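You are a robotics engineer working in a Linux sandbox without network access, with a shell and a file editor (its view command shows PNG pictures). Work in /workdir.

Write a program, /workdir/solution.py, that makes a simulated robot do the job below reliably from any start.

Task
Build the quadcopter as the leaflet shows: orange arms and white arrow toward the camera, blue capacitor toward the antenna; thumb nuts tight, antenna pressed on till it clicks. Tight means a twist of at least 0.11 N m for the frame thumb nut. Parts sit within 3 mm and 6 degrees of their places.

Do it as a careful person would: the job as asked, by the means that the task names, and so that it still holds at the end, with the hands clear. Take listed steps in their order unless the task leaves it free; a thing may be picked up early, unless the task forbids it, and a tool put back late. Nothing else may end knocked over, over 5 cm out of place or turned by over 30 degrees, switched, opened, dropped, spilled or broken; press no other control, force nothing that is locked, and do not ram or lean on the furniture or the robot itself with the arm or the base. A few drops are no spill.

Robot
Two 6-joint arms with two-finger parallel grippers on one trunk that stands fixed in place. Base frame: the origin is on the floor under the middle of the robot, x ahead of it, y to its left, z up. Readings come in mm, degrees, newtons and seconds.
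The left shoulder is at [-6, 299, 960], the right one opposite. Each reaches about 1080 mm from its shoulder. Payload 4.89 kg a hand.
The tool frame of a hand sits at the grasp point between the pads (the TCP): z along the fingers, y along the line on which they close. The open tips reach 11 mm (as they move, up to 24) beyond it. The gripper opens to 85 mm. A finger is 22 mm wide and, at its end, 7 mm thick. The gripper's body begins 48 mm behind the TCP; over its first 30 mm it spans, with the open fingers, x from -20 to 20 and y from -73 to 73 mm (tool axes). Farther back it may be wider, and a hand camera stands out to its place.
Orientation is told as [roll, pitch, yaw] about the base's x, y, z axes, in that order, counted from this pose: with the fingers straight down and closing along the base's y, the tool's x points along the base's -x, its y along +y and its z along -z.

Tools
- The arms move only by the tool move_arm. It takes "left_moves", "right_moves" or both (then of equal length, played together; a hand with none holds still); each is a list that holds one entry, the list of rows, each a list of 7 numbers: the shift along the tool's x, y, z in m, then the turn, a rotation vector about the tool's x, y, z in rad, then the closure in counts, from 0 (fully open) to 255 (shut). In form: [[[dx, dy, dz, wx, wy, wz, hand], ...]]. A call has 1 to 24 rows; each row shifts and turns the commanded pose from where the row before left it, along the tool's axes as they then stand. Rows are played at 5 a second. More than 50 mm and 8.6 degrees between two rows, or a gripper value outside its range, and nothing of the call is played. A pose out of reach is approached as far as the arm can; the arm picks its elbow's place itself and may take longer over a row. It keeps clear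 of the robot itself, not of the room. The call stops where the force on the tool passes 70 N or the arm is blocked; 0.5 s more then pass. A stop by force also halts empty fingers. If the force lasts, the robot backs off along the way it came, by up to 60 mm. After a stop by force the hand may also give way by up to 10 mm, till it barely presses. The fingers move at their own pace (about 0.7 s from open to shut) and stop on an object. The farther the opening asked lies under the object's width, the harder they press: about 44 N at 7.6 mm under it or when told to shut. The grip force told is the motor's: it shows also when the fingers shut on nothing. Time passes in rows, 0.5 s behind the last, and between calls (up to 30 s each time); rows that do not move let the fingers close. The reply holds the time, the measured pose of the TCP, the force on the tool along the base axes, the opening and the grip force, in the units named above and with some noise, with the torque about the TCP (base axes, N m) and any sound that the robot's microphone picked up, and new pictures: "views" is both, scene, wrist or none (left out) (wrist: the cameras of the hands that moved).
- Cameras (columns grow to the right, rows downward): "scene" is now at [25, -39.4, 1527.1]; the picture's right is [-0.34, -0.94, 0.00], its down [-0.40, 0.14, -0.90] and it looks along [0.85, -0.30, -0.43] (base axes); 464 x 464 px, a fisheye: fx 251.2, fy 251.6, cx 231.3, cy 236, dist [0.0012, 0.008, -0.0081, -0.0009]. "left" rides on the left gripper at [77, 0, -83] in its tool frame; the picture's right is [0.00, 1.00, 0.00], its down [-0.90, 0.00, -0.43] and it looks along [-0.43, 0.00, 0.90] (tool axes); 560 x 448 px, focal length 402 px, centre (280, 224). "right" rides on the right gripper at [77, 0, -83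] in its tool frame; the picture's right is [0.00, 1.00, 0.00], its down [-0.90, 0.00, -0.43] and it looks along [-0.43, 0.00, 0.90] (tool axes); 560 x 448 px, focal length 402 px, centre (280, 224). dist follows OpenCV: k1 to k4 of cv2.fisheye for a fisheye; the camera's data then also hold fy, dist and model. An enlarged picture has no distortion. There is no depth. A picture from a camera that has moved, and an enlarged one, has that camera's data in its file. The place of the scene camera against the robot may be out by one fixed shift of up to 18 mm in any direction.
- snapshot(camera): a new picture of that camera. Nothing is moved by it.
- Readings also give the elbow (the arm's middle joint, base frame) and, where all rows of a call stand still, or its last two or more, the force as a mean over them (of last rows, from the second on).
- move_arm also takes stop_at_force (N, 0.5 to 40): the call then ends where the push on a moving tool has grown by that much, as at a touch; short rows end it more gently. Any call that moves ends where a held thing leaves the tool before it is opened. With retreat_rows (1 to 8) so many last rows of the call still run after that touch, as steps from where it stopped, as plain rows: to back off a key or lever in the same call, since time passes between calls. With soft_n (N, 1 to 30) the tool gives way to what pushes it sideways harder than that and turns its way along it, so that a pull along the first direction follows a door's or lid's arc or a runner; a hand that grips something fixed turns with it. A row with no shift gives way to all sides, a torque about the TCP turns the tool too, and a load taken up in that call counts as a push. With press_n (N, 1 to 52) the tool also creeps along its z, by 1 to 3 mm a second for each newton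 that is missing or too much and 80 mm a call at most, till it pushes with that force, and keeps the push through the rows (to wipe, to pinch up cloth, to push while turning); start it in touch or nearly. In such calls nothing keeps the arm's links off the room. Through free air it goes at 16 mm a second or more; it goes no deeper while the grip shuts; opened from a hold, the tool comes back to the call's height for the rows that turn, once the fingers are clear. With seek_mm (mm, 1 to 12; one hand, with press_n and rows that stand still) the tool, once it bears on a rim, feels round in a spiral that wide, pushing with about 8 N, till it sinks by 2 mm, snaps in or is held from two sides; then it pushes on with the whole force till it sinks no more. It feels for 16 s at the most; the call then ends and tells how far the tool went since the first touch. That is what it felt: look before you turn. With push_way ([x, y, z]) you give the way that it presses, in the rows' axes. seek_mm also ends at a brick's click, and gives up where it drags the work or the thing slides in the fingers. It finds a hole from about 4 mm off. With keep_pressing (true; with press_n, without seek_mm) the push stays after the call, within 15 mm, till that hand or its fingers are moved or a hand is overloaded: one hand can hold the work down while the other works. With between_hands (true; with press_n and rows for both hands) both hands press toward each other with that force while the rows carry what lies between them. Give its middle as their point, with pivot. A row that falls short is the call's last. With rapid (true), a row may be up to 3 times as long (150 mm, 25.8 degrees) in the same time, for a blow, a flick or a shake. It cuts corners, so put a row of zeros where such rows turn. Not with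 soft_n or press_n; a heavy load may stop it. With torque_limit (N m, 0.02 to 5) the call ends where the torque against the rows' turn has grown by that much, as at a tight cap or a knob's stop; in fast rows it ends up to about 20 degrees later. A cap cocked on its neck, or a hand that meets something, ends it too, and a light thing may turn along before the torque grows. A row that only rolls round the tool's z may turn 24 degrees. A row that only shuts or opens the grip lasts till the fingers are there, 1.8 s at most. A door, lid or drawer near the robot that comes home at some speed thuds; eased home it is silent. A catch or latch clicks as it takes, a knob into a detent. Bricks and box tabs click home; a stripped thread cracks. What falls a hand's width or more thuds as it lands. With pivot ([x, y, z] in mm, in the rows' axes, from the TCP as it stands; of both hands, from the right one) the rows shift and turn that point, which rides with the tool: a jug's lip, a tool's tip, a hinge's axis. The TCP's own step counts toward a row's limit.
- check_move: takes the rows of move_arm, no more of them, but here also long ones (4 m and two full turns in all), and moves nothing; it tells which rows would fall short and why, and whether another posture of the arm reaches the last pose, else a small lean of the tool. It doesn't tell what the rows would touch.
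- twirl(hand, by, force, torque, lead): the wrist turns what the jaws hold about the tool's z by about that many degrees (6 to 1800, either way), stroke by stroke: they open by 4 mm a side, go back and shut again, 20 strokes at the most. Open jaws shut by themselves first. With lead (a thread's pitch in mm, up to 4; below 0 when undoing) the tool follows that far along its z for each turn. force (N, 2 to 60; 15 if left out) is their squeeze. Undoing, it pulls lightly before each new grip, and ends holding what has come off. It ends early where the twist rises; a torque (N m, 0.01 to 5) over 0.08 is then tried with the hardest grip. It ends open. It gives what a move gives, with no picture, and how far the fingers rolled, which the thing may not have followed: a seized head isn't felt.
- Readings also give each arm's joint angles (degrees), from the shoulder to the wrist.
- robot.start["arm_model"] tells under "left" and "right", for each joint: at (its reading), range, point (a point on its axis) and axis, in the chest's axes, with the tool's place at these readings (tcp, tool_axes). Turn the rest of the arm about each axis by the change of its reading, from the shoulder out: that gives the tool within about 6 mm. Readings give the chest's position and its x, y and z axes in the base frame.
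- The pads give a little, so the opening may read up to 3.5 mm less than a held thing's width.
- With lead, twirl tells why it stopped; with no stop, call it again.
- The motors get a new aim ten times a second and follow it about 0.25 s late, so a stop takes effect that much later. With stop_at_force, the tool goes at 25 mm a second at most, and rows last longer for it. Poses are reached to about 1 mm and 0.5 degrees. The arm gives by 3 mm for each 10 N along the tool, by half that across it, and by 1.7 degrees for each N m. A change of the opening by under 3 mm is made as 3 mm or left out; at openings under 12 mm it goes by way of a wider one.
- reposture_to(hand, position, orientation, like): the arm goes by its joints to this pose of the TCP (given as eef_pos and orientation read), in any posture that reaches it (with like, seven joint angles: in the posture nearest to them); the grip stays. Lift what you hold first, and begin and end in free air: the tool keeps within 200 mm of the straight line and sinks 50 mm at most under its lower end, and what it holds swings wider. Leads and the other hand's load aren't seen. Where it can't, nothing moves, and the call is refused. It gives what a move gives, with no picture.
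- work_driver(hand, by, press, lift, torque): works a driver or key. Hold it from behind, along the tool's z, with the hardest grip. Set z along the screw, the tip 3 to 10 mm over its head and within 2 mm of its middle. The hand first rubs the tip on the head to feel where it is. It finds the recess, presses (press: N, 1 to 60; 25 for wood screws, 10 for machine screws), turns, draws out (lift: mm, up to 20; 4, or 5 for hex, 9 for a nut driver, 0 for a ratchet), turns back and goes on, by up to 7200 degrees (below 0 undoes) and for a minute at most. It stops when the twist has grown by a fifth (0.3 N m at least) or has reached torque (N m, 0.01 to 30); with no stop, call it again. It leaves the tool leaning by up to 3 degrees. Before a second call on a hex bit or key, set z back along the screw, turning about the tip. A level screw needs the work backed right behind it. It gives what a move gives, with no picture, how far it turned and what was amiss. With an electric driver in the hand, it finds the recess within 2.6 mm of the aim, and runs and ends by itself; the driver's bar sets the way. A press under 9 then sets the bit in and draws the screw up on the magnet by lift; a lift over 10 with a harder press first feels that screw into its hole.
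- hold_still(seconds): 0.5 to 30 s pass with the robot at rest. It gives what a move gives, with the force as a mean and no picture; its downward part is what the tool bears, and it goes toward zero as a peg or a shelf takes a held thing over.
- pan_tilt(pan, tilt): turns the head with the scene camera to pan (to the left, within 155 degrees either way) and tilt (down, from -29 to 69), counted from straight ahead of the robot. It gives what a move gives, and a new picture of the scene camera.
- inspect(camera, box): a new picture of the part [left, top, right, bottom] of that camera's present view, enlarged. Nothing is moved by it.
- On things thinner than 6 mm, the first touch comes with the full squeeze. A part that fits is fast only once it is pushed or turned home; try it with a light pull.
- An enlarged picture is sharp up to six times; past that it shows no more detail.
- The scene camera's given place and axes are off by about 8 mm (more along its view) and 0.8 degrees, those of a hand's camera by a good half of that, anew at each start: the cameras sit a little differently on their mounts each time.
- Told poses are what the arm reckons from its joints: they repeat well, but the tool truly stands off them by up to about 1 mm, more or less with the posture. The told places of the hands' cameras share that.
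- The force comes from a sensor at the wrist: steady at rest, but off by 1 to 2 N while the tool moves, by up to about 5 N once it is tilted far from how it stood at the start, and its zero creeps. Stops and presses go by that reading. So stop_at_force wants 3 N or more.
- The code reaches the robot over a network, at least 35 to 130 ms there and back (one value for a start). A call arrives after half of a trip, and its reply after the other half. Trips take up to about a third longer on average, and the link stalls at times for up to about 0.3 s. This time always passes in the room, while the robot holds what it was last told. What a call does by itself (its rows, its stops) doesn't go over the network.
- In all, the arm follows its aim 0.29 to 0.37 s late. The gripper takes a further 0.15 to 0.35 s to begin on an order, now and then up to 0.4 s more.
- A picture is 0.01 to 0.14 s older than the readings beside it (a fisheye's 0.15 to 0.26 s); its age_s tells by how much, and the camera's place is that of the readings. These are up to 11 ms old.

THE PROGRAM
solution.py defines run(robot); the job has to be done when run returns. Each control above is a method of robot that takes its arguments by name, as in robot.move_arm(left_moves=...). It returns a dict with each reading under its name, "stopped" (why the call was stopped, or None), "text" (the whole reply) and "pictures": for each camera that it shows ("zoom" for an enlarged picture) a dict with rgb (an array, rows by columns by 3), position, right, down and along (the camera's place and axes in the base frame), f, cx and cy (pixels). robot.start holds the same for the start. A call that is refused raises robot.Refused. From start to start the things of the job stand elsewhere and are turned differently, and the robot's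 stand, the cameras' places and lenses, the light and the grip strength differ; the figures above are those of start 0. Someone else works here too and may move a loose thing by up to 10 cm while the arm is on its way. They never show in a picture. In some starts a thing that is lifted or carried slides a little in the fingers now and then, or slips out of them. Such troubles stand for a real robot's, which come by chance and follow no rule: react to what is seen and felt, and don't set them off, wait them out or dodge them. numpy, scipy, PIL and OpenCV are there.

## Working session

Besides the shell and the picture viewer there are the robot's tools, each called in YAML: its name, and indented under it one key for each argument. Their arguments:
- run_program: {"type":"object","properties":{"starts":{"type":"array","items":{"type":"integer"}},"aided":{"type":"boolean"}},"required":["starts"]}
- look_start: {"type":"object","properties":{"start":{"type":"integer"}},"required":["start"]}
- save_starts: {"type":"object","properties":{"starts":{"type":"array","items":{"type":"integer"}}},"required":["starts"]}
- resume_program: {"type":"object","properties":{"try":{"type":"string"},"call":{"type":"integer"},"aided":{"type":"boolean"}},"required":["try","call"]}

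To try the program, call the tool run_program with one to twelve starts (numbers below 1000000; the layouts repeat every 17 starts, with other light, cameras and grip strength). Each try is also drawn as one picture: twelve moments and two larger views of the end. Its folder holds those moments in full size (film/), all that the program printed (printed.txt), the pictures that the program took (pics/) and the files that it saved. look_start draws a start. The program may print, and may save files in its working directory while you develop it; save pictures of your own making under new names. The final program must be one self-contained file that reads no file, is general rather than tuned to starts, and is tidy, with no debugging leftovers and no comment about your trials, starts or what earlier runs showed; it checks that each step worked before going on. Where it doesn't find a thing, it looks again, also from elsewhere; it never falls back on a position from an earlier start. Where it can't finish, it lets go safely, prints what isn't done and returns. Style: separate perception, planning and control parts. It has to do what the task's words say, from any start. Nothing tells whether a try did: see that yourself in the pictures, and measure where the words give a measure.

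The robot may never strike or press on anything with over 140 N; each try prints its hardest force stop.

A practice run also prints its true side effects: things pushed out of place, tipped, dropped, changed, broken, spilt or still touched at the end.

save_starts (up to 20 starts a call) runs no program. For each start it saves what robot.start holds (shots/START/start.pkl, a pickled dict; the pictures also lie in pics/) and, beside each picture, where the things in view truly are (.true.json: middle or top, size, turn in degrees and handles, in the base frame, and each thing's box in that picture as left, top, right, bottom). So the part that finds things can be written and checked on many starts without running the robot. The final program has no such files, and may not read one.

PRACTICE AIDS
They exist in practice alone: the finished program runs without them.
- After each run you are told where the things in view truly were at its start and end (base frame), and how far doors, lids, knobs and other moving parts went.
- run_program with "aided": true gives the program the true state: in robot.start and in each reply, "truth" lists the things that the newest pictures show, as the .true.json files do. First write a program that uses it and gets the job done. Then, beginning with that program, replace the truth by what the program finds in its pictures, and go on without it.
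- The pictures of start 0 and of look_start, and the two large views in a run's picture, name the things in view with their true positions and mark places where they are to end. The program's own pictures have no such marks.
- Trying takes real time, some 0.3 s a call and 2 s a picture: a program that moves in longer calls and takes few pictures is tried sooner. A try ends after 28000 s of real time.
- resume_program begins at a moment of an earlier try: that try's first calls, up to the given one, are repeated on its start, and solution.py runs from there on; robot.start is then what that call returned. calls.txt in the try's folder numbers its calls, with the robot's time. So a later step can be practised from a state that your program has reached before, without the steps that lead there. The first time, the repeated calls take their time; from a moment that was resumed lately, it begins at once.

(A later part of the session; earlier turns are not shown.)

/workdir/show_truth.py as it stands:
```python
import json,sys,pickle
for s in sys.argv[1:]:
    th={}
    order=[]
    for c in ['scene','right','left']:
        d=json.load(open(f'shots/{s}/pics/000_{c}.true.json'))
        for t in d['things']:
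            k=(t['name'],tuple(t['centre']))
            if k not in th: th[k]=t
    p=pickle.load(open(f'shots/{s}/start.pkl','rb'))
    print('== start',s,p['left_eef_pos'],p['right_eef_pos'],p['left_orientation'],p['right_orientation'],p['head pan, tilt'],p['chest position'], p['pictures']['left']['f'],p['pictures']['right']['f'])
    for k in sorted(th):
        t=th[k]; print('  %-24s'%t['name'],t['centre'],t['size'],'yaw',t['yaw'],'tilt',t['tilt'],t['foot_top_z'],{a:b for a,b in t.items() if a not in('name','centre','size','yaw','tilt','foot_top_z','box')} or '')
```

```bash
cd /workdir && python3 show_truth.py 9 10 11 12 13 14 15 16; python3 -c "
from PIL import Image
W=Image.new('RGB',(464*4,464*3))
for i in range(12):
    W.paste(Image.open(f'shots/{i}/pics/000_scene.png'),((i%4)*464,(i//4)*464))
W.save('pics/scenes.png')
"
```

```text
== start 9 [560.3, 21.8, 1075.4] [571.4, -504.4, 1028.8] [0.0, 0.0, 0.0] [0.0, 0.0, 0.0] [-12.1, 40.3] [0.0, -0.1, 959.8] 401.5 401.5
  bottom plate             [811.0, -256.0, 767.0] [171.0, 58.0, 55.0] yaw -29.0 tilt 0 [740.0, 795.0] 
  clamp plate              [888.0, -478.0, 765.0] [82.0, 58.0, 24.0] yaw 97.0 tilt 1 [752.0, 777.0] 
  flight controller board  [893.0, -443.0, 748.0] [39.0, 39.0, 8.0] yaw -90.0 tilt 0 [744.0, 752.0] 
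  frame thumb nut          [688.0, -554.0, 746.0] [17.0, 17.0, 12.0] yaw -27.0 tilt 0 [740.0, 752.0] 
  frame thumb nut          [739.0, -383.0, 746.0] [17.0, 17.0, 12.0] yaw -44.0 tilt 0 [740.0, 752.0] 
  nose camera              [765.0, 157.0, 757.0] [28.0, 32.0, 27.0] yaw 67.0 tilt 0 [744.0, 771.0] 
  orange motor arm         [741.0, 50.0, 769.0] [140.0, 28.0, 49.0] yaw -92.0 tilt 0 [744.0, 793.0] 
  orange motor arm         [841.0, 47.0, 769.0] [140.0, 28.0, 49.0] yaw -92.0 tilt 0 [744.0, 793.0] 
  speed controller board   [835.0, -437.0, 749.0] [59.0, 42.0, 10.0] yaw -90.0 tilt 0 [744.0, 754.0] 
  standoff                 [690.0, -508.0, 754.0] [10.0, 10.0, 28.0] yaw -32.0 tilt 0 [740.0, 768.0] 
  standoff                 [778.0, -589.0, 758.0] [10.0, 10.0, 28.0] yaw -8.0 tilt 0 [744.0, 772.0] 
  standoff                 [810.0, -350.0, 754.0] [10.0, 10.0, 28.0] yaw -8.0 tilt 0 [740.0, 768.0] 
  standoff                 [993.0, -525.0, 754.0] [10.0, 10.0, 28.0] yaw -39.0 tilt 0 [740.0, 768.0] 
  teal motor arm           [791.0, 48.0, 769.0] [140.0, 28.0, 49.0] yaw -92.0 tilt 0 [744.0, 793.0] 
  teal motor arm           [891.0, 45.0, 769.0] [140.0, 28.0, 49.0] yaw -92.0 tilt 0 [744.0, 793.0] 
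  top plate                [816.0, -638.0, 755.0] [136.0, 58.0, 4.0] yaw 0.0 tilt 0 [753.0, 757.0] 
== start 10 [560.4, 14.6, 1049.7] [467.2, -461.8, 992.1] [0.0, 0.0, 0.0] [0.0, 0.1, 0.0] [-12.0, 41.1] [-0.0, -0.0, 960.0] 401.5 401.5
  bottom plate             [905.0, -241.0, 767.0] [171.0, 58.0, 55.0] yaw 69.0 tilt 0 [740.0, 795.0] 
  clamp plate              [941.0, -575.0, 764.0] [82.0, 58.0, 24.0] yaw -128.0 tilt 4 [748.0, 779.0] 
  frame thumb nut          [756.0, -612.0, 750.0] [17.0, 17.0, 12.0] yaw 144.0 tilt 0 [744.0, 756.0] 
  frame thumb nut          [797.0, -453.0, 750.0] [17.0, 17.0, 12.0] yaw -3.0 tilt 0 [744.0, 756.0] 
  frame thumb nut          [822.0, -526.0, 750.0] [17.0, 17.0, 12.0] yaw -68.0 tilt 0 [744.0, 756.0] 
  nose camera              [949.0, 145.0, 757.0] [28.0, 32.0, 27.0] yaw 161.0 tilt 0 [744.0, 771.0] 
  orange motor arm         [793.0, -3.0, 769.0] [140.0, 28.0, 49.0] yaw -90.0 tilt 0 [744.0, 793.0] 
  orange motor arm         [893.0, -3.0, 769.0] [140.0, 28.0, 49.0] yaw -90.0 tilt 0 [744.0, 793.0] 
  speed controller board   [883.0, -484.0, 749.0] [59.0, 42.0, 10.0] yaw -96.0 tilt 0 [744.0, 754.0] 
  standoff                 [749.0, -571.0, 758.0] [10.0, 10.0, 28.0] yaw -145.0 tilt 0 [744.0, 772.0] 
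  standoff                 [832.0, -593.0, 758.0] [10.0, 10.0, 28.0] yaw -130.0 tilt 0 [744.0, 772.0] 
  standoff                 [834.0, -467.0, 758.0] [10.0, 10.0, 28.0] yaw -96.0 tilt 0 [744.0, 772.0] 
  tail antenna             [905.0, 127.0, 780.0] [18.0, 18.0, 72.0] yaw -90.0 tilt 0 [744.0, 816.0] 
  teal motor arm           [843.0, -3.0, 769.0] [140.0, 28.0, 49.0] yaw -90.0 tilt 0 [744.0, 793.0] 
  teal motor arm           [943.0, -3.0, 769.0] [140.0, 28.0, 49.0] yaw -90.0 tilt 0 [744.0, 793.0] 
  top plate                [844.0, -682.0, 755.0] [136.0, 58.0, 4.0] yaw -6.0 tilt 0 [753.0, 757.0] 
== start 11 [553.5, 87.0, 1089.9] [506.0, -489.4, 1044.8] [-0.1, 0.0, 0.0] [0.0, 0.0, -0.1] [-21.3, 16.8] [-0.0, 0.2, 960.1] 401.5 401.5
  bottom plate             [869.0, -168.0, 767.0] [171.0, 58.0, 55.0] yaw -46.0 tilt 0 [740.0, 795.0] 
  clamp plate              [865.0, -555.0, 767.0] [82.0, 58.0, 24.0] yaw 17.0 tilt 1 [754.0, 779.0] 
  flight controller board  [935.0, -373.0, 748.0] [39.0, 39.0, 8.0] yaw -89.0 tilt 0 [744.0, 752.0] 
  frame thumb nut          [753.0, -346.0, 750.0] [17.0, 17.0, 12.0] yaw 66.0 tilt 0 [744.0, 756.0] 
  frame thumb nut          [764.0, -435.0, 750.0] [17.0, 17.0, 12.0] yaw -129.0 tilt 0 [744.0, 756.0] 
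  frame thumb nut          [871.0, -482.0, 750.0] [17.0, 17.0, 12.0] yaw -59.0 tilt 0 [744.0, 756.0] 
  nose camera              [868.0, 224.0, 757.0] [28.0, 32.0, 27.0] yaw -9.0 tilt 0 [744.0, 771.0] 
  orange motor arm         [813.0, 90.0, 769.0] [140.0, 28.0, 49.0] yaw -88.0 tilt 0 [744.0, 793.0] 
  orange motor arm         [913.0, 93.0, 769.0] [140.0, 28.0, 49.0] yaw -88.0 tilt 0 [744.0, 793.0] 
  speed controller board   [877.0, -368.0, 749.0] [59.0, 42.0, 10.0] yaw -89.0 tilt 0 [744.0, 754.0] 
  standoff                 [765.0, -536.0, 758.0] [10.0, 10.0, 28.0] yaw -51.0 tilt 0 [744.0, 772.0] 
  standoff                 [795.0, -369.0, 758.0] [10.0, 10.0, 28.0] yaw 158.0 tilt 0 [744.0, 772.0] 
  standoff                 [835.0, -451.0, 758.0] [10.0, 10.0, 28.0] yaw -96.0 tilt 0 [744.0, 772.0] 
  teal motor arm           [863.0, 92.0, 769.0] [140.0, 28.0, 49.0] yaw -88.0 tilt 0 [744.0, 793.0] 
  teal motor arm           [981.0, 236.0, 764.0] [140.0, 28.0, 49.0] yaw 104.0 tilt 1 [739.0, 789.0] 
  top plate                [862.0, -570.0, 755.0] [136.0, 58.0, 4.0] yaw 1.0 tilt 0 [753.0, 757.0] 
== start 12 [559.8, -26.5, 1033.7] [546.0, -508.5, 1018.3] [0.0, 0.0, 0.0] [0.0, -0.1, 0.0] [-16.8, 46.0] [0.0, -0.0, 960.1] 401.5 401.5
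  bottom plate             [757.0, -190.0, 767.0] [171.0, 58.0, 55.0] yaw 59.0 tilt 0 [740.0, 795.0] 
  clamp plate              [665.0, -622.0, 762.0] [82.0, 58.0, 24.0] yaw -61.0 tilt 0 [750.0, 774.0] 
  flight controller board  [843.0, -393.0, 748.0] [39.0, 39.0, 8.0] yaw -90.0 tilt 0 [744.0, 752.0] 
  frame thumb nut          [691.0, -375.0, 750.0] [17.0, 17.0, 12.0] yaw -90.0 tilt 0 [744.0, 756.0] 
  frame thumb nut          [694.0, -469.0, 750.0] [17.0, 17.0, 12.0] yaw -165.0 tilt 0 [744.0, 756.0] 
  nose camera              [755.0, 211.0, 757.0] [28.0, 32.0, 27.0] yaw -34.0 tilt 0 [744.0, 771.0] 
  orange motor arm         [690.0, 96.0, 769.0] [140.0, 28.0, 49.0] yaw -92.0 tilt 0 [744.0, 793.0] 
  orange motor arm         [790.0, 91.0, 769.0] [140.0, 28.0, 49.0] yaw -92.0 tilt 0 [744.0, 793.0] 
  speed controller board   [759.0, -407.0, 749.0] [59.0, 42.0, 10.0] yaw -54.0 tilt 0 [744.0, 754.0] 
  standoff                 [643.0, -529.0, 754.0] [10.0, 10.0, 28.0] yaw 129.0 tilt 0 [740.0, 768.0] 
  standoff                 [660.0, -400.0, 758.0] [10.0, 10.0, 28.0] yaw 85.0 tilt 0 [744.0, 772.0] 
  standoff                 [854.0, -440.0, 758.0] [10.0, 10.0, 28.0] yaw 141.0 tilt 0 [744.0, 772.0] 
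  standoff                 [893.0, -451.0, 754.0] [10.0, 10.0, 28.0] yaw 136.0 tilt 0 [740.0, 768.0] 
  teal motor arm           [740.0, 94.0, 769.0] [140.0, 28.0, 49.0] yaw -92.0 tilt 0 [744.0, 793.0] 
  teal motor arm           [839.0, 89.0, 769.0] [140.0, 28.0, 49.0] yaw -92.0 tilt 0 [744.0, 793.0] 
  top plate                [766.0, -588.0, 755.0] [136.0, 58.0, 4.0] yaw 0.0 tilt 0 [753.0, 757.0] 
== start 13 [558.5, -48.4, 1090.0] [471.1, -422.2, 1049.9] [0.0, 0.0, 0.1] [0.0, 0.0, 0.0] [-8.0, 39.0] [-0.1, -0.1, 960.0] 401.5 401.5
  bottom plate             [860.0, -306.0, 767.0] [171.0, 58.0, 55.0] yaw 56.0 tilt 0 [740.0, 795.0] 
  clamp plate              [802.0, -713.0, 767.0] [82.0, 58.0, 24.0] yaw 79.0 tilt 1 [754.0, 780.0] 
  flight controller board  [917.0, -498.0, 748.0] [39.0, 39.0, 8.0] yaw -93.0 tilt 0 [744.0, 752.0] 
  frame thumb nut          [745.0, -472.0, 750.0] [17.0, 17.0, 12.0] yaw -173.0 tilt 0 [744.0, 756.0] 
  frame thumb nut          [903.0, -553.0, 750.0] [17.0, 17.0, 12.0] yaw -96.0 tilt 0 [744.0, 756.0] 
  frame thumb nut          [905.0, -630.0, 750.0] [17.0, 17.0, 12.0] yaw 167.0 tilt 0 [744.0, 756.0] 
  nose camera              [735.0, 148.0, 757.0] [28.0, 32.0, 27.0] yaw -62.0 tilt 0 [744.0, 771.0] 
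  orange motor arm         [743.0, -3.0, 769.0] [140.0, 28.0, 49.0] yaw -90.0 tilt 0 [744.0, 793.0] 
  orange motor arm         [843.0, -3.0, 769.0] [140.0, 28.0, 49.0] yaw -90.0 tilt 0 [744.0, 793.0] 
  speed controller board   [859.0, -488.0, 749.0] [59.0, 42.0, 10.0] yaw -93.0 tilt 0 [744.0, 754.0] 
  standoff                 [784.0, -470.0, 758.0] [10.0, 10.0, 28.0] yaw -145.0 tilt 0 [744.0, 772.0] 
  standoff                 [796.0, -558.0, 758.0] [10.0, 10.0, 28.0] yaw -145.0 tilt 0 [744.0, 772.0] 
  standoff                 [829.0, -619.0, 758.0] [10.0, 10.0, 28.0] yaw 168.0 tilt 0 [744.0, 772.0] 
  teal motor arm           [793.0, -3.0, 769.0] [140.0, 28.0, 49.0] yaw -90.0 tilt 0 [744.0, 793.0] 
  teal motor arm           [893.0, -3.0, 769.0] [140.0, 28.0, 49.0] yaw -90.0 tilt 0 [744.0, 793.0] 
  top plate                [829.0, -688.0, 755.0] [136.0, 58.0, 4.0] yaw -3.0 tilt 0 [753.0, 757.0] 
== start 14 [549.2, 109.4, 1008.7] [637.5, -449.8, 1040.6] [0.0, 0.1, -0.1] [0.0, 0.0, -0.1] [-4.4, 54.5] [-0.1, -0.0, 959.9] 401.5 401.5
  bottom plate             [834.0, -188.0, 767.0] [171.0, 58.0, 55.0] yaw -106.0 tilt 0 [740.0, 795.0] 
  clamp plate              [852.0, -612.0, 767.0] [82.0, 58.0, 24.0] yaw 100.0 tilt 1 [754.0, 780.0] 
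  flight controller board  [900.0, -386.0, 748.0] [39.0, 39.0, 8.0] yaw -91.0 tilt 0 [744.0, 752.0] 
  frame thumb nut          [720.0, -425.0, 750.0] [17.0, 17.0, 12.0] yaw 1.0 tilt 0 [744.0, 756.0] 
  frame thumb nut          [741.0, -353.0, 750.0] [17.0, 17.0, 12.0] yaw 67.0 tilt 0 [744.0, 756.0] 
  nose camera              [756.0, 224.0, 757.0] [28.0, 32.0, 27.0] yaw -91.0 tilt 0 [744.0, 771.0] 
  orange motor arm         [728.0, 98.0, 769.0] [140.0, 28.0, 49.0] yaw -91.0 tilt 0 [744.0, 793.0] 
  orange motor arm         [828.0, 97.0, 769.0] [140.0, 28.0, 49.0] yaw -91.0 tilt 0 [744.0, 793.0] 
  speed controller board   [842.0, -379.0, 749.0] [59.0, 42.0, 10.0] yaw -91.0 tilt 0 [744.0, 754.0] 
  standoff                 [720.0, -464.0, 758.0] [10.0, 10.0, 28.0] yaw -15.0 tilt 0 [744.0, 772.0] 
  standoff                 [792.0, -366.0, 758.0] [10.0, 10.0, 28.0] yaw -91.0 tilt 0 [744.0, 772.0] 
  standoff                 [969.0, -433.0, 754.0] [10.0, 10.0, 28.0] yaw 69.0 tilt 0 [740.0, 768.0] 
  standoff                 [977.0, -466.0, 754.0] [10.0, 10.0, 28.0] yaw 94.0 tilt 0 [740.0, 768.0] 
  teal motor arm           [778.0, 98.0, 769.0] [140.0, 28.0, 49.0] yaw -91.0 tilt 0 [744.0, 793.0] 
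  teal motor arm           [878.0, 96.0, 769.0] [140.0, 28.0, 49.0] yaw -91.0 tilt 0 [744.0, 793.0] 
  top plate                [820.0, -580.0, 755.0] [136.0, 58.0, 4.0] yaw -1.0 tilt 0 [753.0, 757.0] 
== start 15 [613.3, 28.0, 1001.3] [478.9, -416.6, 1039.3] [0.0, 0.0, 0.0] [0.0, 0.0, 0.0] [-17.4, 45.1] [-0.2, 0.1, 960.1] 401.5 401.5
  arm tray                 [811.0, 135.0, 747.0] [270.0, 224.0, 15.0] yaw -90.0 tilt 0 [740.0, 755.0] 
  bottom plate             [805.0, -138.0, 767.0] [171.0, 58.0, 55.0] yaw -20.0 tilt 0 [740.0, 795.0] 
  clamp plate              [771.0, -576.0, 767.0] [82.0, 58.0, 24.0] yaw -74.0 tilt 0 [755.0, 779.0] 
  flight controller board  [876.0, -378.0, 748.0] [39.0, 39.0, 8.0] yaw -88.0 tilt 0 [744.0, 752.0] 
  frame thumb nut          [768.0, -364.0, 750.0] [17.0, 17.0, 12.0] yaw -71.0 tilt 0 [744.0, 756.0] 
  frame thumb nut          [867.0, -507.0, 750.0] [17.0, 17.0, 12.0] yaw 64.0 tilt 0 [744.0, 756.0] 
  frame thumb nut          [881.0, -445.0, 750.0] [17.0, 17.0, 12.0] yaw 58.0 tilt 0 [744.0, 756.0] 
  nose camera              [960.0, 240.0, 753.0] [28.0, 32.0, 27.0] yaw 9.0 tilt 0 [740.0, 767.0] 
  orange motor arm         [743.0, 97.0, 769.0] [140.0, 28.0, 49.0] yaw -90.0 tilt 0 [744.0, 793.0] 
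  orange motor arm         [843.0, 97.0, 769.0] [140.0, 28.0, 49.0] yaw -90.0 tilt 0 [744.0, 793.0] 
  speed controller board   [818.0, -374.0, 749.0] [59.0, 42.0, 10.0] yaw -88.0 tilt 0 [744.0, 754.0] 
  standoff                 [701.0, -548.0, 758.0] [10.0, 10.0, 28.0] yaw -103.0 tilt 0 [744.0, 772.0] 
  standoff                 [701.0, -521.0, 758.0] [10.0, 10.0, 28.0] yaw -59.0 tilt 0 [744.0, 772.0] 
  teal motor arm           [793.0, 97.0, 769.0] [140.0, 28.0, 49.0] yaw -90.0 tilt 0 [744.0, 793.0] 
  teal motor arm           [893.0, 97.0, 769.0] [140.0, 28.0, 49.0] yaw -90.0 tilt 0 [744.0, 793.0] 
  top plate                [807.0, -576.0, 755.0] [136.0, 58.0, 4.0] yaw 2.0 tilt 0 [753.0, 757.0] 
== start 16 [559.9, 27.1, 1036.8] [571.1, -400.1, 1088.8] [0.0, 0.0, 0.0] [0.0, 0.0, 0.1] [-7.6, 40.2] [0.0, 0.0, 960.0] 401.5 401.5
  bottom plate             [853.0, -198.0, 767.0] [171.0, 58.0, 55.0] yaw 141.0 tilt 0 [740.0, 795.0] 
  clamp plate              [816.0, -589.0, 769.0] [82.0, 58.0, 24.0] yaw -58.0 tilt 0 [757.0, 781.0] 
  flight controller board  [893.0, -393.0, 748.0] [39.0, 39.0, 8.0] yaw -90.0 tilt 0 [744.0, 752.0] 
  frame thumb nut          [723.0, -373.0, 750.0] [17.0, 17.0, 12.0] yaw -151.0 tilt 0 [744.0, 756.0] 
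  frame thumb nut          [933.0, -545.0, 746.0] [17.0, 17.0, 12.0] yaw -178.0 tilt 0 [740.0, 752.0] 
  nose camera              [711.0, 249.0, 757.0] [28.0, 32.0, 27.0] yaw 45.0 tilt 0 [744.0, 771.0] 
  orange motor arm         [722.0, 97.0, 769.0] [140.0, 28.0, 49.0] yaw -93.0 tilt 0 [744.0, 793.0] 
  orange motor arm         [822.0, 92.0, 769.0] [140.0, 28.0, 49.0] yaw -93.0 tilt 0 [744.0, 793.0] 
  speed controller board   [835.0, -387.0, 749.0] [59.0, 42.0, 10.0] yaw -90.0 tilt 0 [744.0, 754.0] 
  standoff                 [679.0, -519.0, 754.0] [10.0, 10.0, 28.0] yaw -154.0 tilt 0 [740.0, 768.0] 
  standoff                 [692.0, -351.0, 754.0] [10.0, 10.0, 28.0] yaw 173.0 tilt 0 [740.0, 768.0] 
  standoff                 [866.0, -488.0, 758.0] [10.0, 10.0, 28.0] yaw -119.0 tilt 0 [744.0, 772.0] 
  standoff                 [978.0, -469.0, 754.0] [10.0, 10.0, 28.0] yaw -133.0 tilt 0 [740.0, 768.0] 
  teal motor arm           [772.0, 95.0, 769.0] [140.0, 28.0, 49.0] yaw -93.0 tilt 0 [744.0, 793.0] 
  teal motor arm           [872.0, 90.0, 769.0] [140.0, 28.0, 49.0] yaw -93.0 tilt 0 [744.0, 793.0] 
  top plate                [816.0, -588.0, 755.0] [136.0, 58.0, 4.0] yaw 0.0 tilt 0 [753.0, 757.0] 
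```

View /workdir/pics/scenes.png

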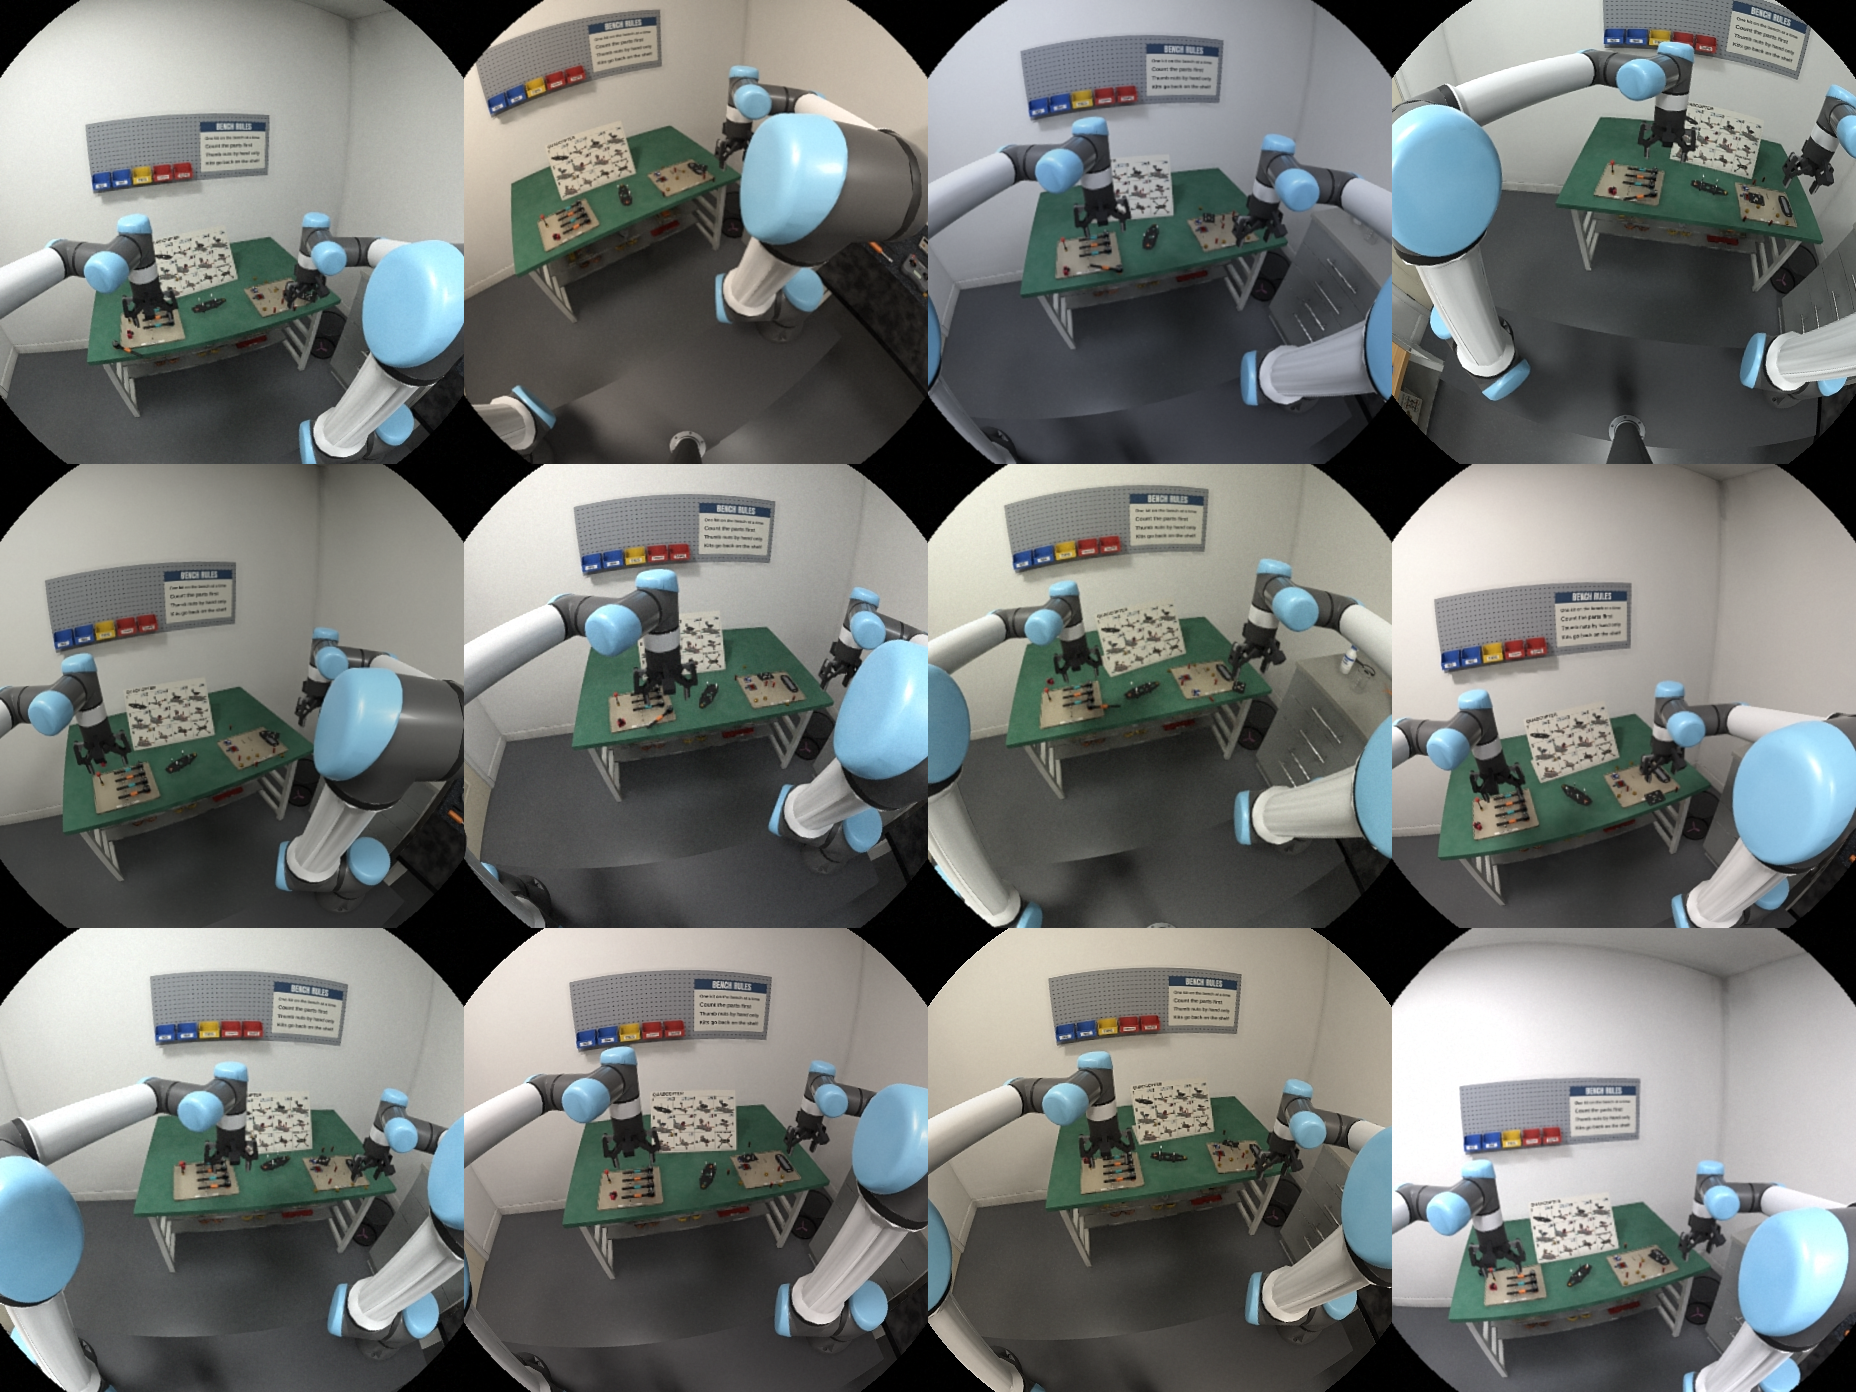

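```bash
mkdir -p /workdir/dev && cd /workdir && cat > dev/explore_lib.py <<'E'
import numpy as np, json, pickle
from scipy.spatial.transform import Rotation as Rot
from PIL import Image
R0=np.diag([-1.,1.,-1.])
def ori2R(o): return Rot.from_euler('xyz',o,degrees=True).as_matrix()@R0
def R2ori(R): return Rot.from_matrix(R@R0).as_euler('xyz',degrees=True)
class Arm:
    def __init__(s,robot,side):
        s.r=robot; s.side=side; s.last=robot.start; s.grip=0
        s.p=np.array(robot.start[side+'_eef_pos'],float); s.R=ori2R(robot.start[side+'_orientation'])
    def rows(s,p,R,grip=None,step=45,ang=8):
        g=s.grip if grip is None else grip
        rv=Rot.from_matrix(s.R.T@R).as_rotvec()
        n=int(max(1,np.ceil(np.linalg.norm(p-s.p)/step),np.ceil(np.degrees(np.linalg.norm(rv))/ang)))
        out=[];Rc=s.R
        for i in range(n):
            d=Rc.T@(p-s.p)/n/1000
            out.append([*map(float,d),*map(float,rv/n),int(g)])
            Rc=Rc@Rot.from_rotvec(rv/n).as_matrix()
        return out
    def go(s,p,o,grip=None,step=45,**kw):
        p=np.array(p,float); R=ori2R(o) if np.shape(o)==(3,) else o
        rows=s.rows(p,R,grip,step)
        if grip is not None: s.grip=grip
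        for i in range(0,len(rows),24):
            k=dict(kw)
            if i+24<len(rows): k.pop('views',None)
            r=s.r.move_arm(**{s.side+'_moves':[rows[i:i+24]]},**k)
        s.p=p; s.R=R; s.last=r
        if r['stopped']:
            print('STOPPED',r['stopped']); s.p=np.array(r[s.side+'_eef_pos'],float); s.R=ori2R(r[s.side+'_orientation'])
        return r
    def look(s,target,dist,tilt,yaw,**kw):
        # camera looks at target from dist, tilt = angle of view from straight down, toward yaw
        R=ori2R([0,-(tilt-25.5),yaw])
        al=R@np.array([-0.43,0,0.903])
        p=np.array(target)-al*dist-R@np.array([77,0,-83.])
        return s.go(p,R,**kw)
def save(pic,name):
    Image.fromarray(pic['rgb']).save(name+'.png')
    pickle.dump(pic,open(name+'.pkl','wb'))
E
python3 - <<'E'
import pickle,numpy as np
d=pickle.load(open('/workdir/shots/0/start.pkl','rb'))
p=d['pictures']['scene']
def ray(u,v):
    x=(u-p['cx'])/p['f'];y=(v-p['cy'])/p['fy'];t=np.hypot(x,y)
    return np.sin(t)/t*(x*p['right']+y*p['down'])+np.cos(t)*p['along']
for u,v in [(238,282),(165,297),(340,300),(88,362),(272,237)]:
    r=ray(u,v); print(p['position']+r*(740-p['position'][2])/r[2])
E
cat dev/explore_lib.py > solution.py; cat >> solution.py <<'E'
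def run(robot):
    L=Arm(robot,'left'); R=Arm(robot,'right')
    r=L.go([500,300,1050],[0,0,0]); print(r['text']); print(r.keys())
    r=robot.pan_tilt(pan=-12,tilt=32)
    r=robot.inspect(camera='scene',box=[160,180,300,300]); print(r['text'])
    r=R.look([1130,-220,860],430,62,0,views='wrist'); print(r['text'])
    for i in range(3):
        for j in range(3):
            r=robot.inspect(camera='right',box=[40+i*150,20+j*130,40+i*150+180,20+j*130+150])
E
```

```text
[1043.38012537 -439.64612628  740.        ]
[1036.05153846  -47.75577573  740.        ]
[ 699.83302145 -862.24801442  740.        ]
[690.4126568  323.83708874 740.        ]
[1479.87166168 -874.24399284  740.        ]
```

run_program:
  starts: [0]

```text
start 0: the program ran to its end; ended at 8 s after 13 calls; force stops 0; side effects: none; picture: runs/002_start0/film.png
truly, at the start (base frame, mm): bottom plate middle [908.0, -248.0, 767.0], turned 100.0 degrees; orange motor arm middle [727.0, 145.0, 763.0], turned 55.0 degrees; standoff middle [761.0, -511.0, 758.0], turned 23.0 degrees; orange motor arm middle [883.0, -1.0, 769.0], turned -91.0 degrees; standoff middle [860.0, -616.0, 758.0], turned 143.0 degrees; teal motor arm middle [833.0, 0.0, 769.0], turned -91.0 degrees; standoff middle [736.0, -604.0, 754.0], turned 167.0 degrees; teal motor arm middle [933.0, -2.0, 769.0], turned -91.0 degrees; standoff middle [802.0, -575.0, 758.0], turned 1.0 degrees; clamp plate middle [781.0, -703.0, 770.0], turned -147.0 degrees; speed controller board middle [885.0, -487.0, 749.0], turned -90.0 degrees; nose camera middle [811.0, 126.0, 757.0], turned -91.0 degrees; top plate middle [866.0, -691.0, 755.0], turned -2.0 degrees; frame thumb nut middle [791.0, -475.0, 750.0], turned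 -90.0 degrees; frame thumb nut middle [897.0, -588.0, 750.0], turned 162.0 degrees; tail antenna middle [897.0, 129.0, 780.0], turned -91.0 degrees
truly, at the end (base frame, mm): bottom plate middle [908.0, -248.0, 767.0], turned 100.0 degrees; orange motor arm middle [727.0, 145.0, 763.0], turned 55.0 degrees; orange motor arm middle [883.0, -1.0, 769.0], turned -91.0 degrees; teal motor arm middle [833.0, 0.0, 769.0], turned -91.0 degrees; teal motor arm middle [933.0, -2.0, 769.0], turned -91.0 degrees; speed controller board middle [885.0, -487.0, 749.0], turned -90.0 degrees; nose camera middle [811.0, 126.0, 757.0], turned -91.0 degrees; tail antenna middle [897.0, 129.0, 780.0], turned -91.0 degrees; quadcopter leaflet middle [1135.0, -231.0, 873.0], turned -81.0 degrees; arm tray middle [851.0, 37.0, 747.0], turned -91.0 degrees
time: 2.1
left_eef_pos: [499.7, 300.4, 1049.6]
left_orientation: [-0.3, 0.0, -0.1]
left_force: [0.2, -0.1, 0.2]
left_wrist_torque: [0.03, 0.03, 0.0]
left_gripper_width: 85.2
left_grip_force: 0.0
left_joint angles: [-2.1, -6.3, 0.0, 109.7, 103.4, 89.7, -2.1]
left_elbow: [14.0, 411.1, 1381.9]
right_eef_pos: [526.5, -462.8, 999.8]
right_orientation: [0.0, -0.1, -0.1]
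right_force: [0.4, -0.1, 0.0]
right_wrist_torque: [0.02, 0.07, 0.0]
right_gripper_width: 85.2
right_grip_force: 0.0
right_joint angles: [-21.9, -2.2, 0.0, 113.6, 111.4, 89.9, -21.8]
right_elbow: [47.1, -406.9, 1384.9]
left joints allow a turn about the tool's z of: [170.0, -170.0]
chest position: [-0.0, -0.0, 960.0]
chest axes: [[1.0, 0.0001, 0.0], [-0.0001, 1.0, 0.0], [0.0, 0.0, 1.0]]
head pan, tilt: [-19.6, 25.3]
dict_keys(['stopped', 'text', 'time', 'left_eef_pos', 'left_orientation', 'left_force', 'left_wrist_torque', 'left_gripper_width', 'left_grip_force', 'left_joint angles', 'left_elbow', 'right_eef_pos', 'right_orientation', 'right_force', 'right_wrist_torque', 'right_gripper_width', 'right_grip_force', 'right_joint angles', 'right_elbow', "left joints allow a turn about the tool's z of", 'chest position', 'chest axes', 'head pan, tilt', 'pictures'])
3.15 times; it has an f, cx and cy of its own
time: 6.9
left_eef_pos: [500.0, 300.0, 1049.6]
left_orientation: [0.0, 0.1, 0.0]
left_force: [0.1, -0.3, -0.2]
left_wrist_torque: [0.06, 0.02, -0.02]
left_gripper_width: 85.2
left_grip_force: 0.0
left_joint angles: [-1.8, -6.1, 0.0, 109.5, 103.3, 90.0, -1.9]
left_elbow: [15.0, 412.0, 1383.1]
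right_eef_pos: [862.3, -220.8, 1041.8]
right_orientation: [-0.1, -36.4, -0.2]
right_force: [-1.0, -0.2, 0.1]
right_wrist_torque: [0.05, -0.13, 0.04]
right_gripper_width: 85.2
right_grip_force: 0.2
right_joint angles: [5.7, 32.5, 0.0, 78.5, 147.3, 93.6, 4.7]
right_elbow: [287.2, -389.9, 1318.1]
right joints allow a turn about the tool's z of: [170.0, -180.0]
chest position: [-0.0, -0.0, 960.0]
chest axes: [[1.0, 0.0, 0.0], [0.0, 1.0, 0.0], [0.0, 0.0, 1.0]]
head pan, tilt: [-12.0, 32.0]
```

```bash
cd /workdir && ls -R runs/002_start0; cat runs/002_start0/calls.txt
```

```text
runs/002_start0:
calls.txt
film
film.png
pics
printed.txt
solution.py

runs/002_start0/film:
00_0s.png
01_0s.png
02_0s.png
03_3s.png
04_3s.png
05_3s.png
06_3s.png
07_3s.png
08_3s.png
09_8s.png
10_8s.png
11_8s.png

runs/002_start0/pics:
000_left.json
000_left.png
000_right.json
000_right.png
000_scene.json
000_scene.png
002_scene.json
002_scene.png
003_zoom.json
003_zoom.png
004_right.json
004_right.png
005_zoom.json
005_zoom.png
006_zoom.json
006_zoom.png
007_zoom.json
007_zoom.png
008_zoom.json
008_zoom.png
009_zoom.json
009_zoom.png
010_zoom.json
010_zoom.png
011_zoom.json
011_zoom.png
012_zoom.json
012_zoom.png
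013_zoom.json
013_zoom.png
1 2.1 s move_arm
2 3.3 s pan_tilt
3 3.4 s inspect
4 6.9 s move_arm
5 7.0 s inspect
6 7.1 s inspect
7 7.2 s inspect
8 7.3 s inspect
9 7.4 s inspect
10 7.5 s inspect
11 7.6 s inspect
12 7.7 s inspect
13 7.8 s inspect
```

View /workdir/runs/002_start0/film.png

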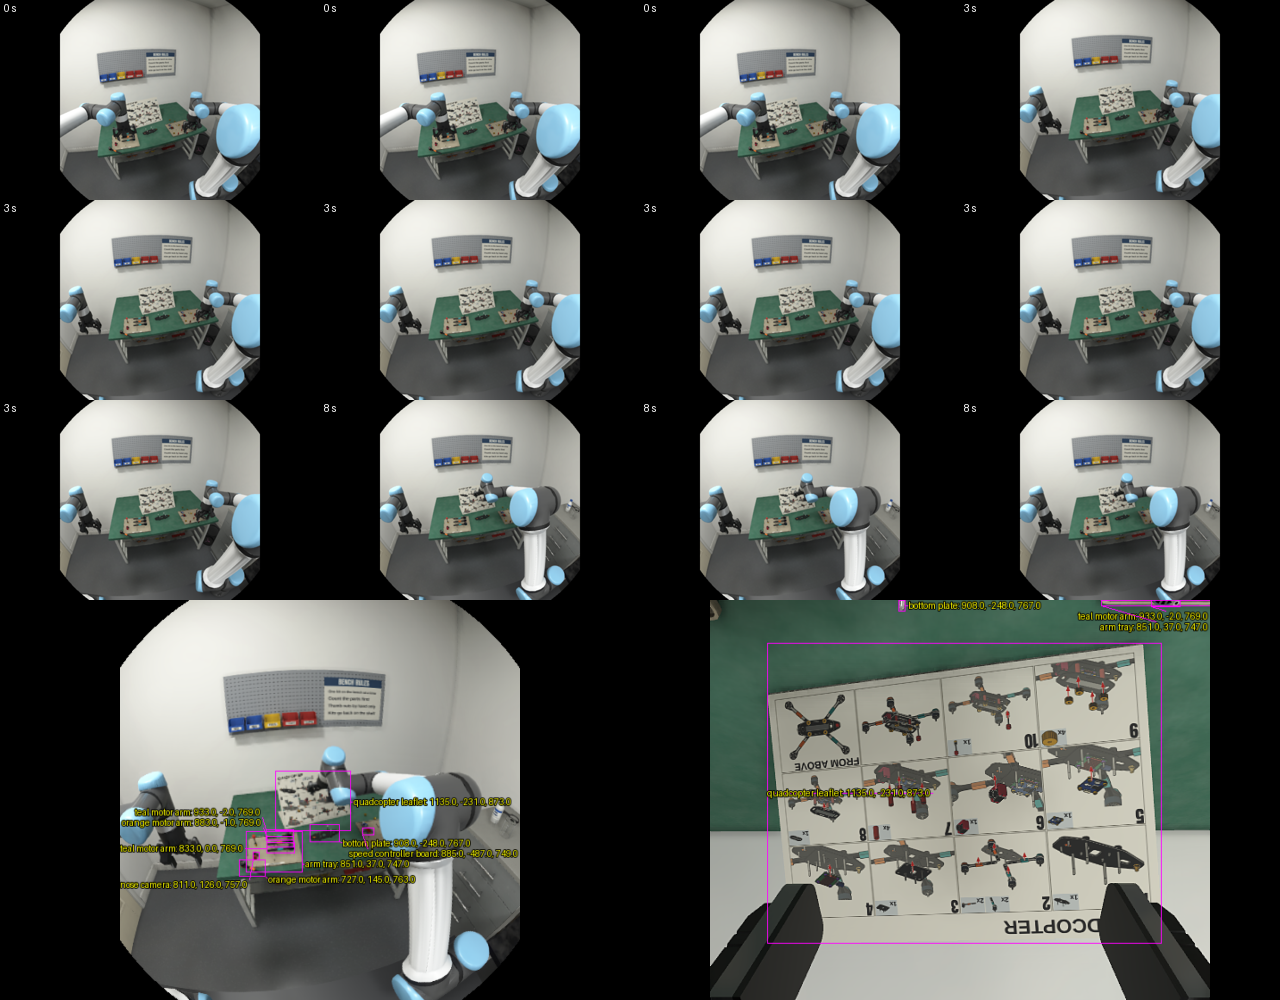

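```bash
cd /workdir && cat runs/002_start0/pics/005_zoom.json; python3 -c "
from PIL import Image
ims=[Image.open(f'runs/002_start0/pics/{i:03d}_zoom.png').rotate(180) for i in range(5,14)]
print(ims[0].size)
w,h=ims[0].size
W=Image.new('RGB',(w*3,h*3))
for i in range(3):
  for j in range(3):
    W.paste(ims[i*3+j],((2-i)*w,(2-j)*h))
W.save('pics/leaf.png')
"
```

```text
{"position": [751.4, -220.3, 1062.9], "right": [0.0052, 1.0, -0.0011], "down": [0.4709, -0.0015, 0.8822], "along": [0.8822, -0.005, -0.4709], "f": 1199.3, "cx": 728.0, "cy": 609.3, "age_s": 0.124}(560, 448)
```

View /workdir/pics/leaf.png

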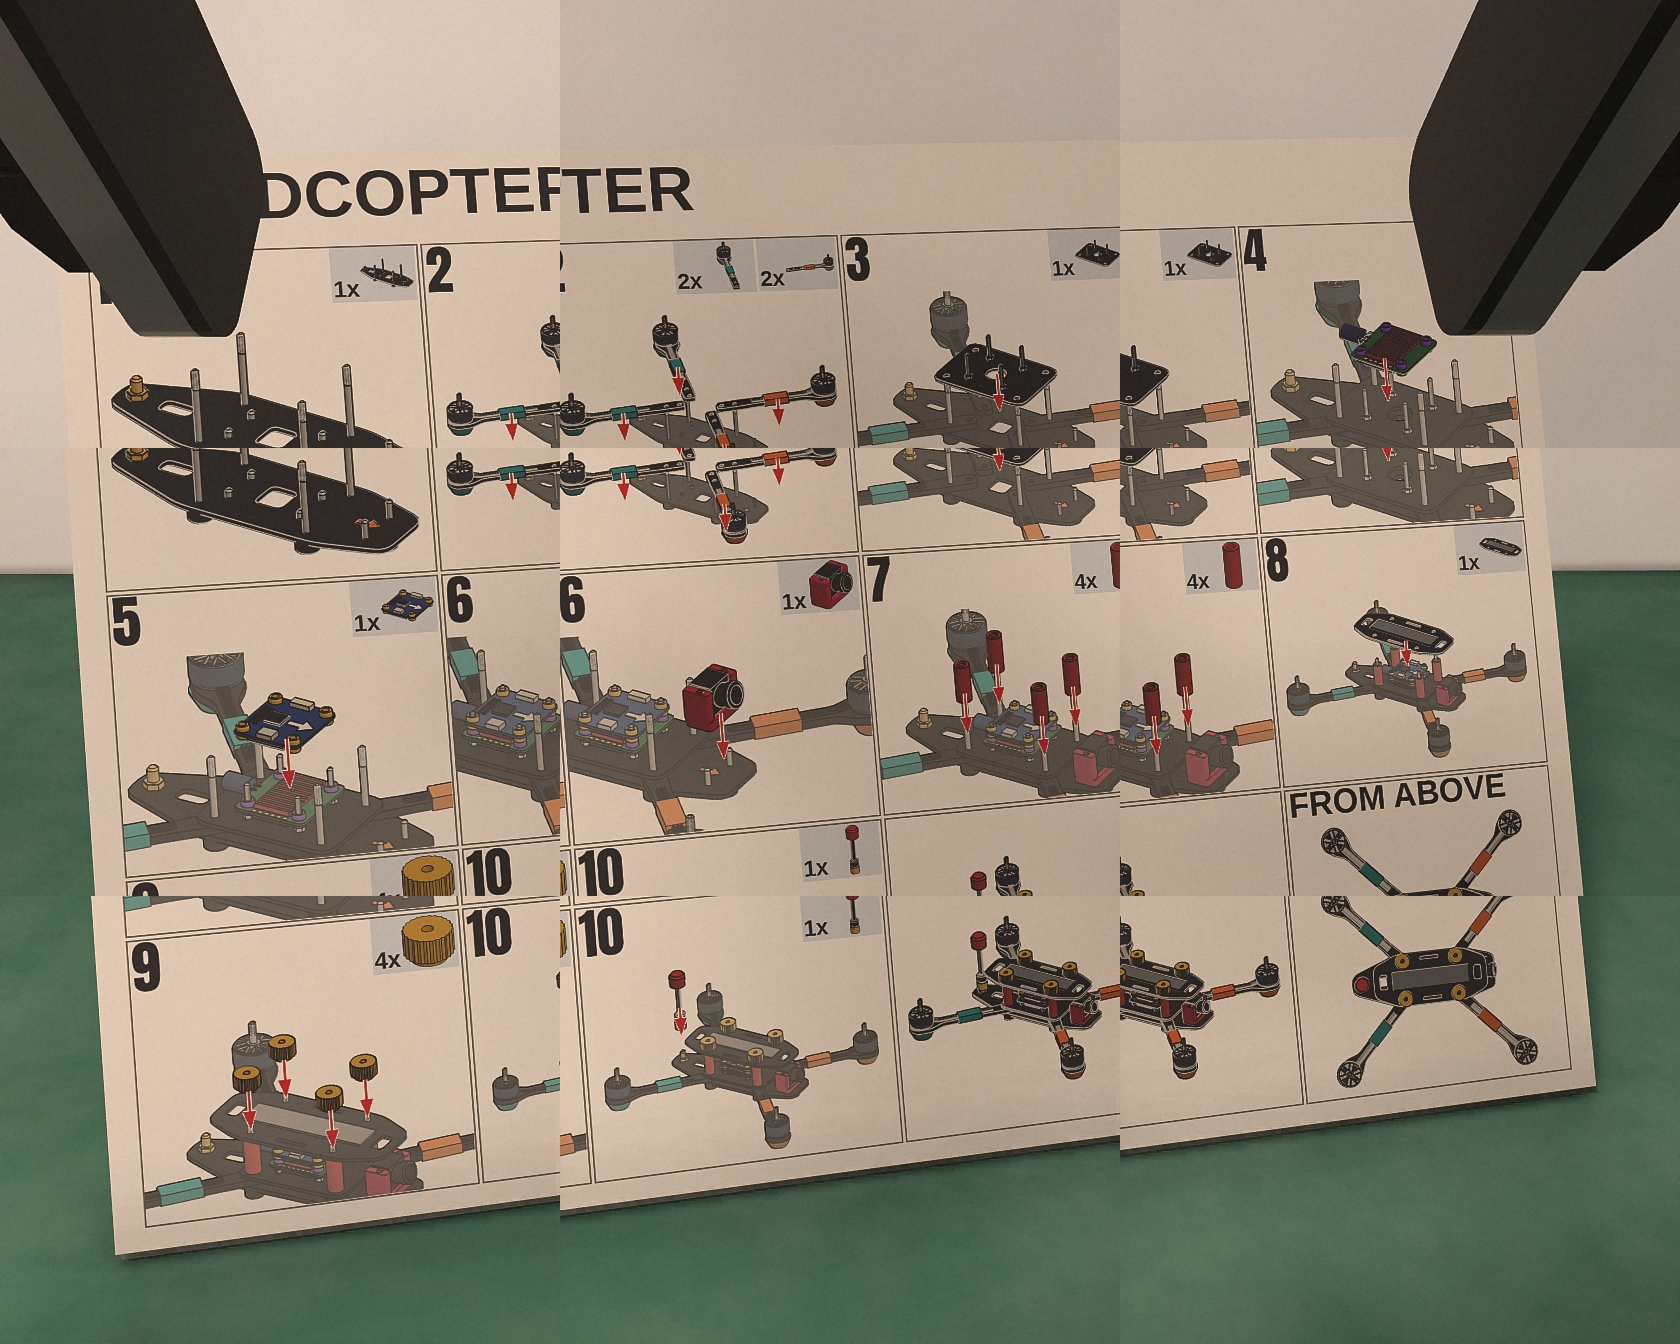

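```bash
cd /workdir && cat dev/explore_lib.py > solution.py; cat >> solution.py <<'E'
def run(robot):
    L=Arm(robot,'left'); R=Arm(robot,'right')
    r=L.go([500,300,1050],[0,0,0])
    r=R.look([1135,-231,873],400,66,9,views='wrist')
    print(r.get('truth'))
    pic=r['pictures']['right']
    # overview
    r=R.look([908,-248,750],260,10,0,views='wrist')
    r=robot.inspect(camera='right',box=[140,112,420,336])
    r=R.look([908,-248,750],260,55,0,views='wrist')
    r=robot.inspect(camera='right',box=[140,112,420,336])
    r=R.look([860,-590,750],400,10,0,views='wrist')
    for b in [[100,50,300,210],[260,50,460,210],[100,190,300,350],[260,190,460,350]]:
        r=robot.inspect(camera='right',box=b)
    r=R.look([860,-590,750],400,50,0,views='wrist')
    print(json.dumps(r.get('truth')))
    for b in [[100,90,300,250],[260,90,460,250],[100,190,300,350],[260,190,460,350]]:
        r=robot.inspect(camera='right',box=b)
    r=L.look([840,50,750],400,10,0,views='wrist')
    for b in [[100,50,300,210],[260,50,460,210],[100,190,300,350],[260,190,460,350]]:
        r=robot.inspect(camera='left',box=b)
    r=L.look([840,50,750],400,55,0,views='wrist')
    for b in [[100,90,300,250],[260,90,460,250],[100,190,300,350],[260,190,460,350]]:
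        r=robot.inspect(camera='left',box=b)
E
cat > dev/mont.py <<'E'
import sys
from PIL import Image
# mont.py out cols rot files...
out,cols,rot=sys.argv[1],int(sys.argv[2]),int(sys.argv[3])
ims=[Image.open(f).convert('RGB').rotate(rot) for f in sys.argv[4:]]
w=max(i.size[0] for i in ims);h=max(i.size[1] for i in ims)
W=Image.new('RGB',(w*cols,h*((len(ims)+cols-1)//cols)))
for i,m in enumerate(ims): W.paste(m,((i%cols)*w,(i//cols)*h))
W.save(out)
E
```

```text
(no output)
```

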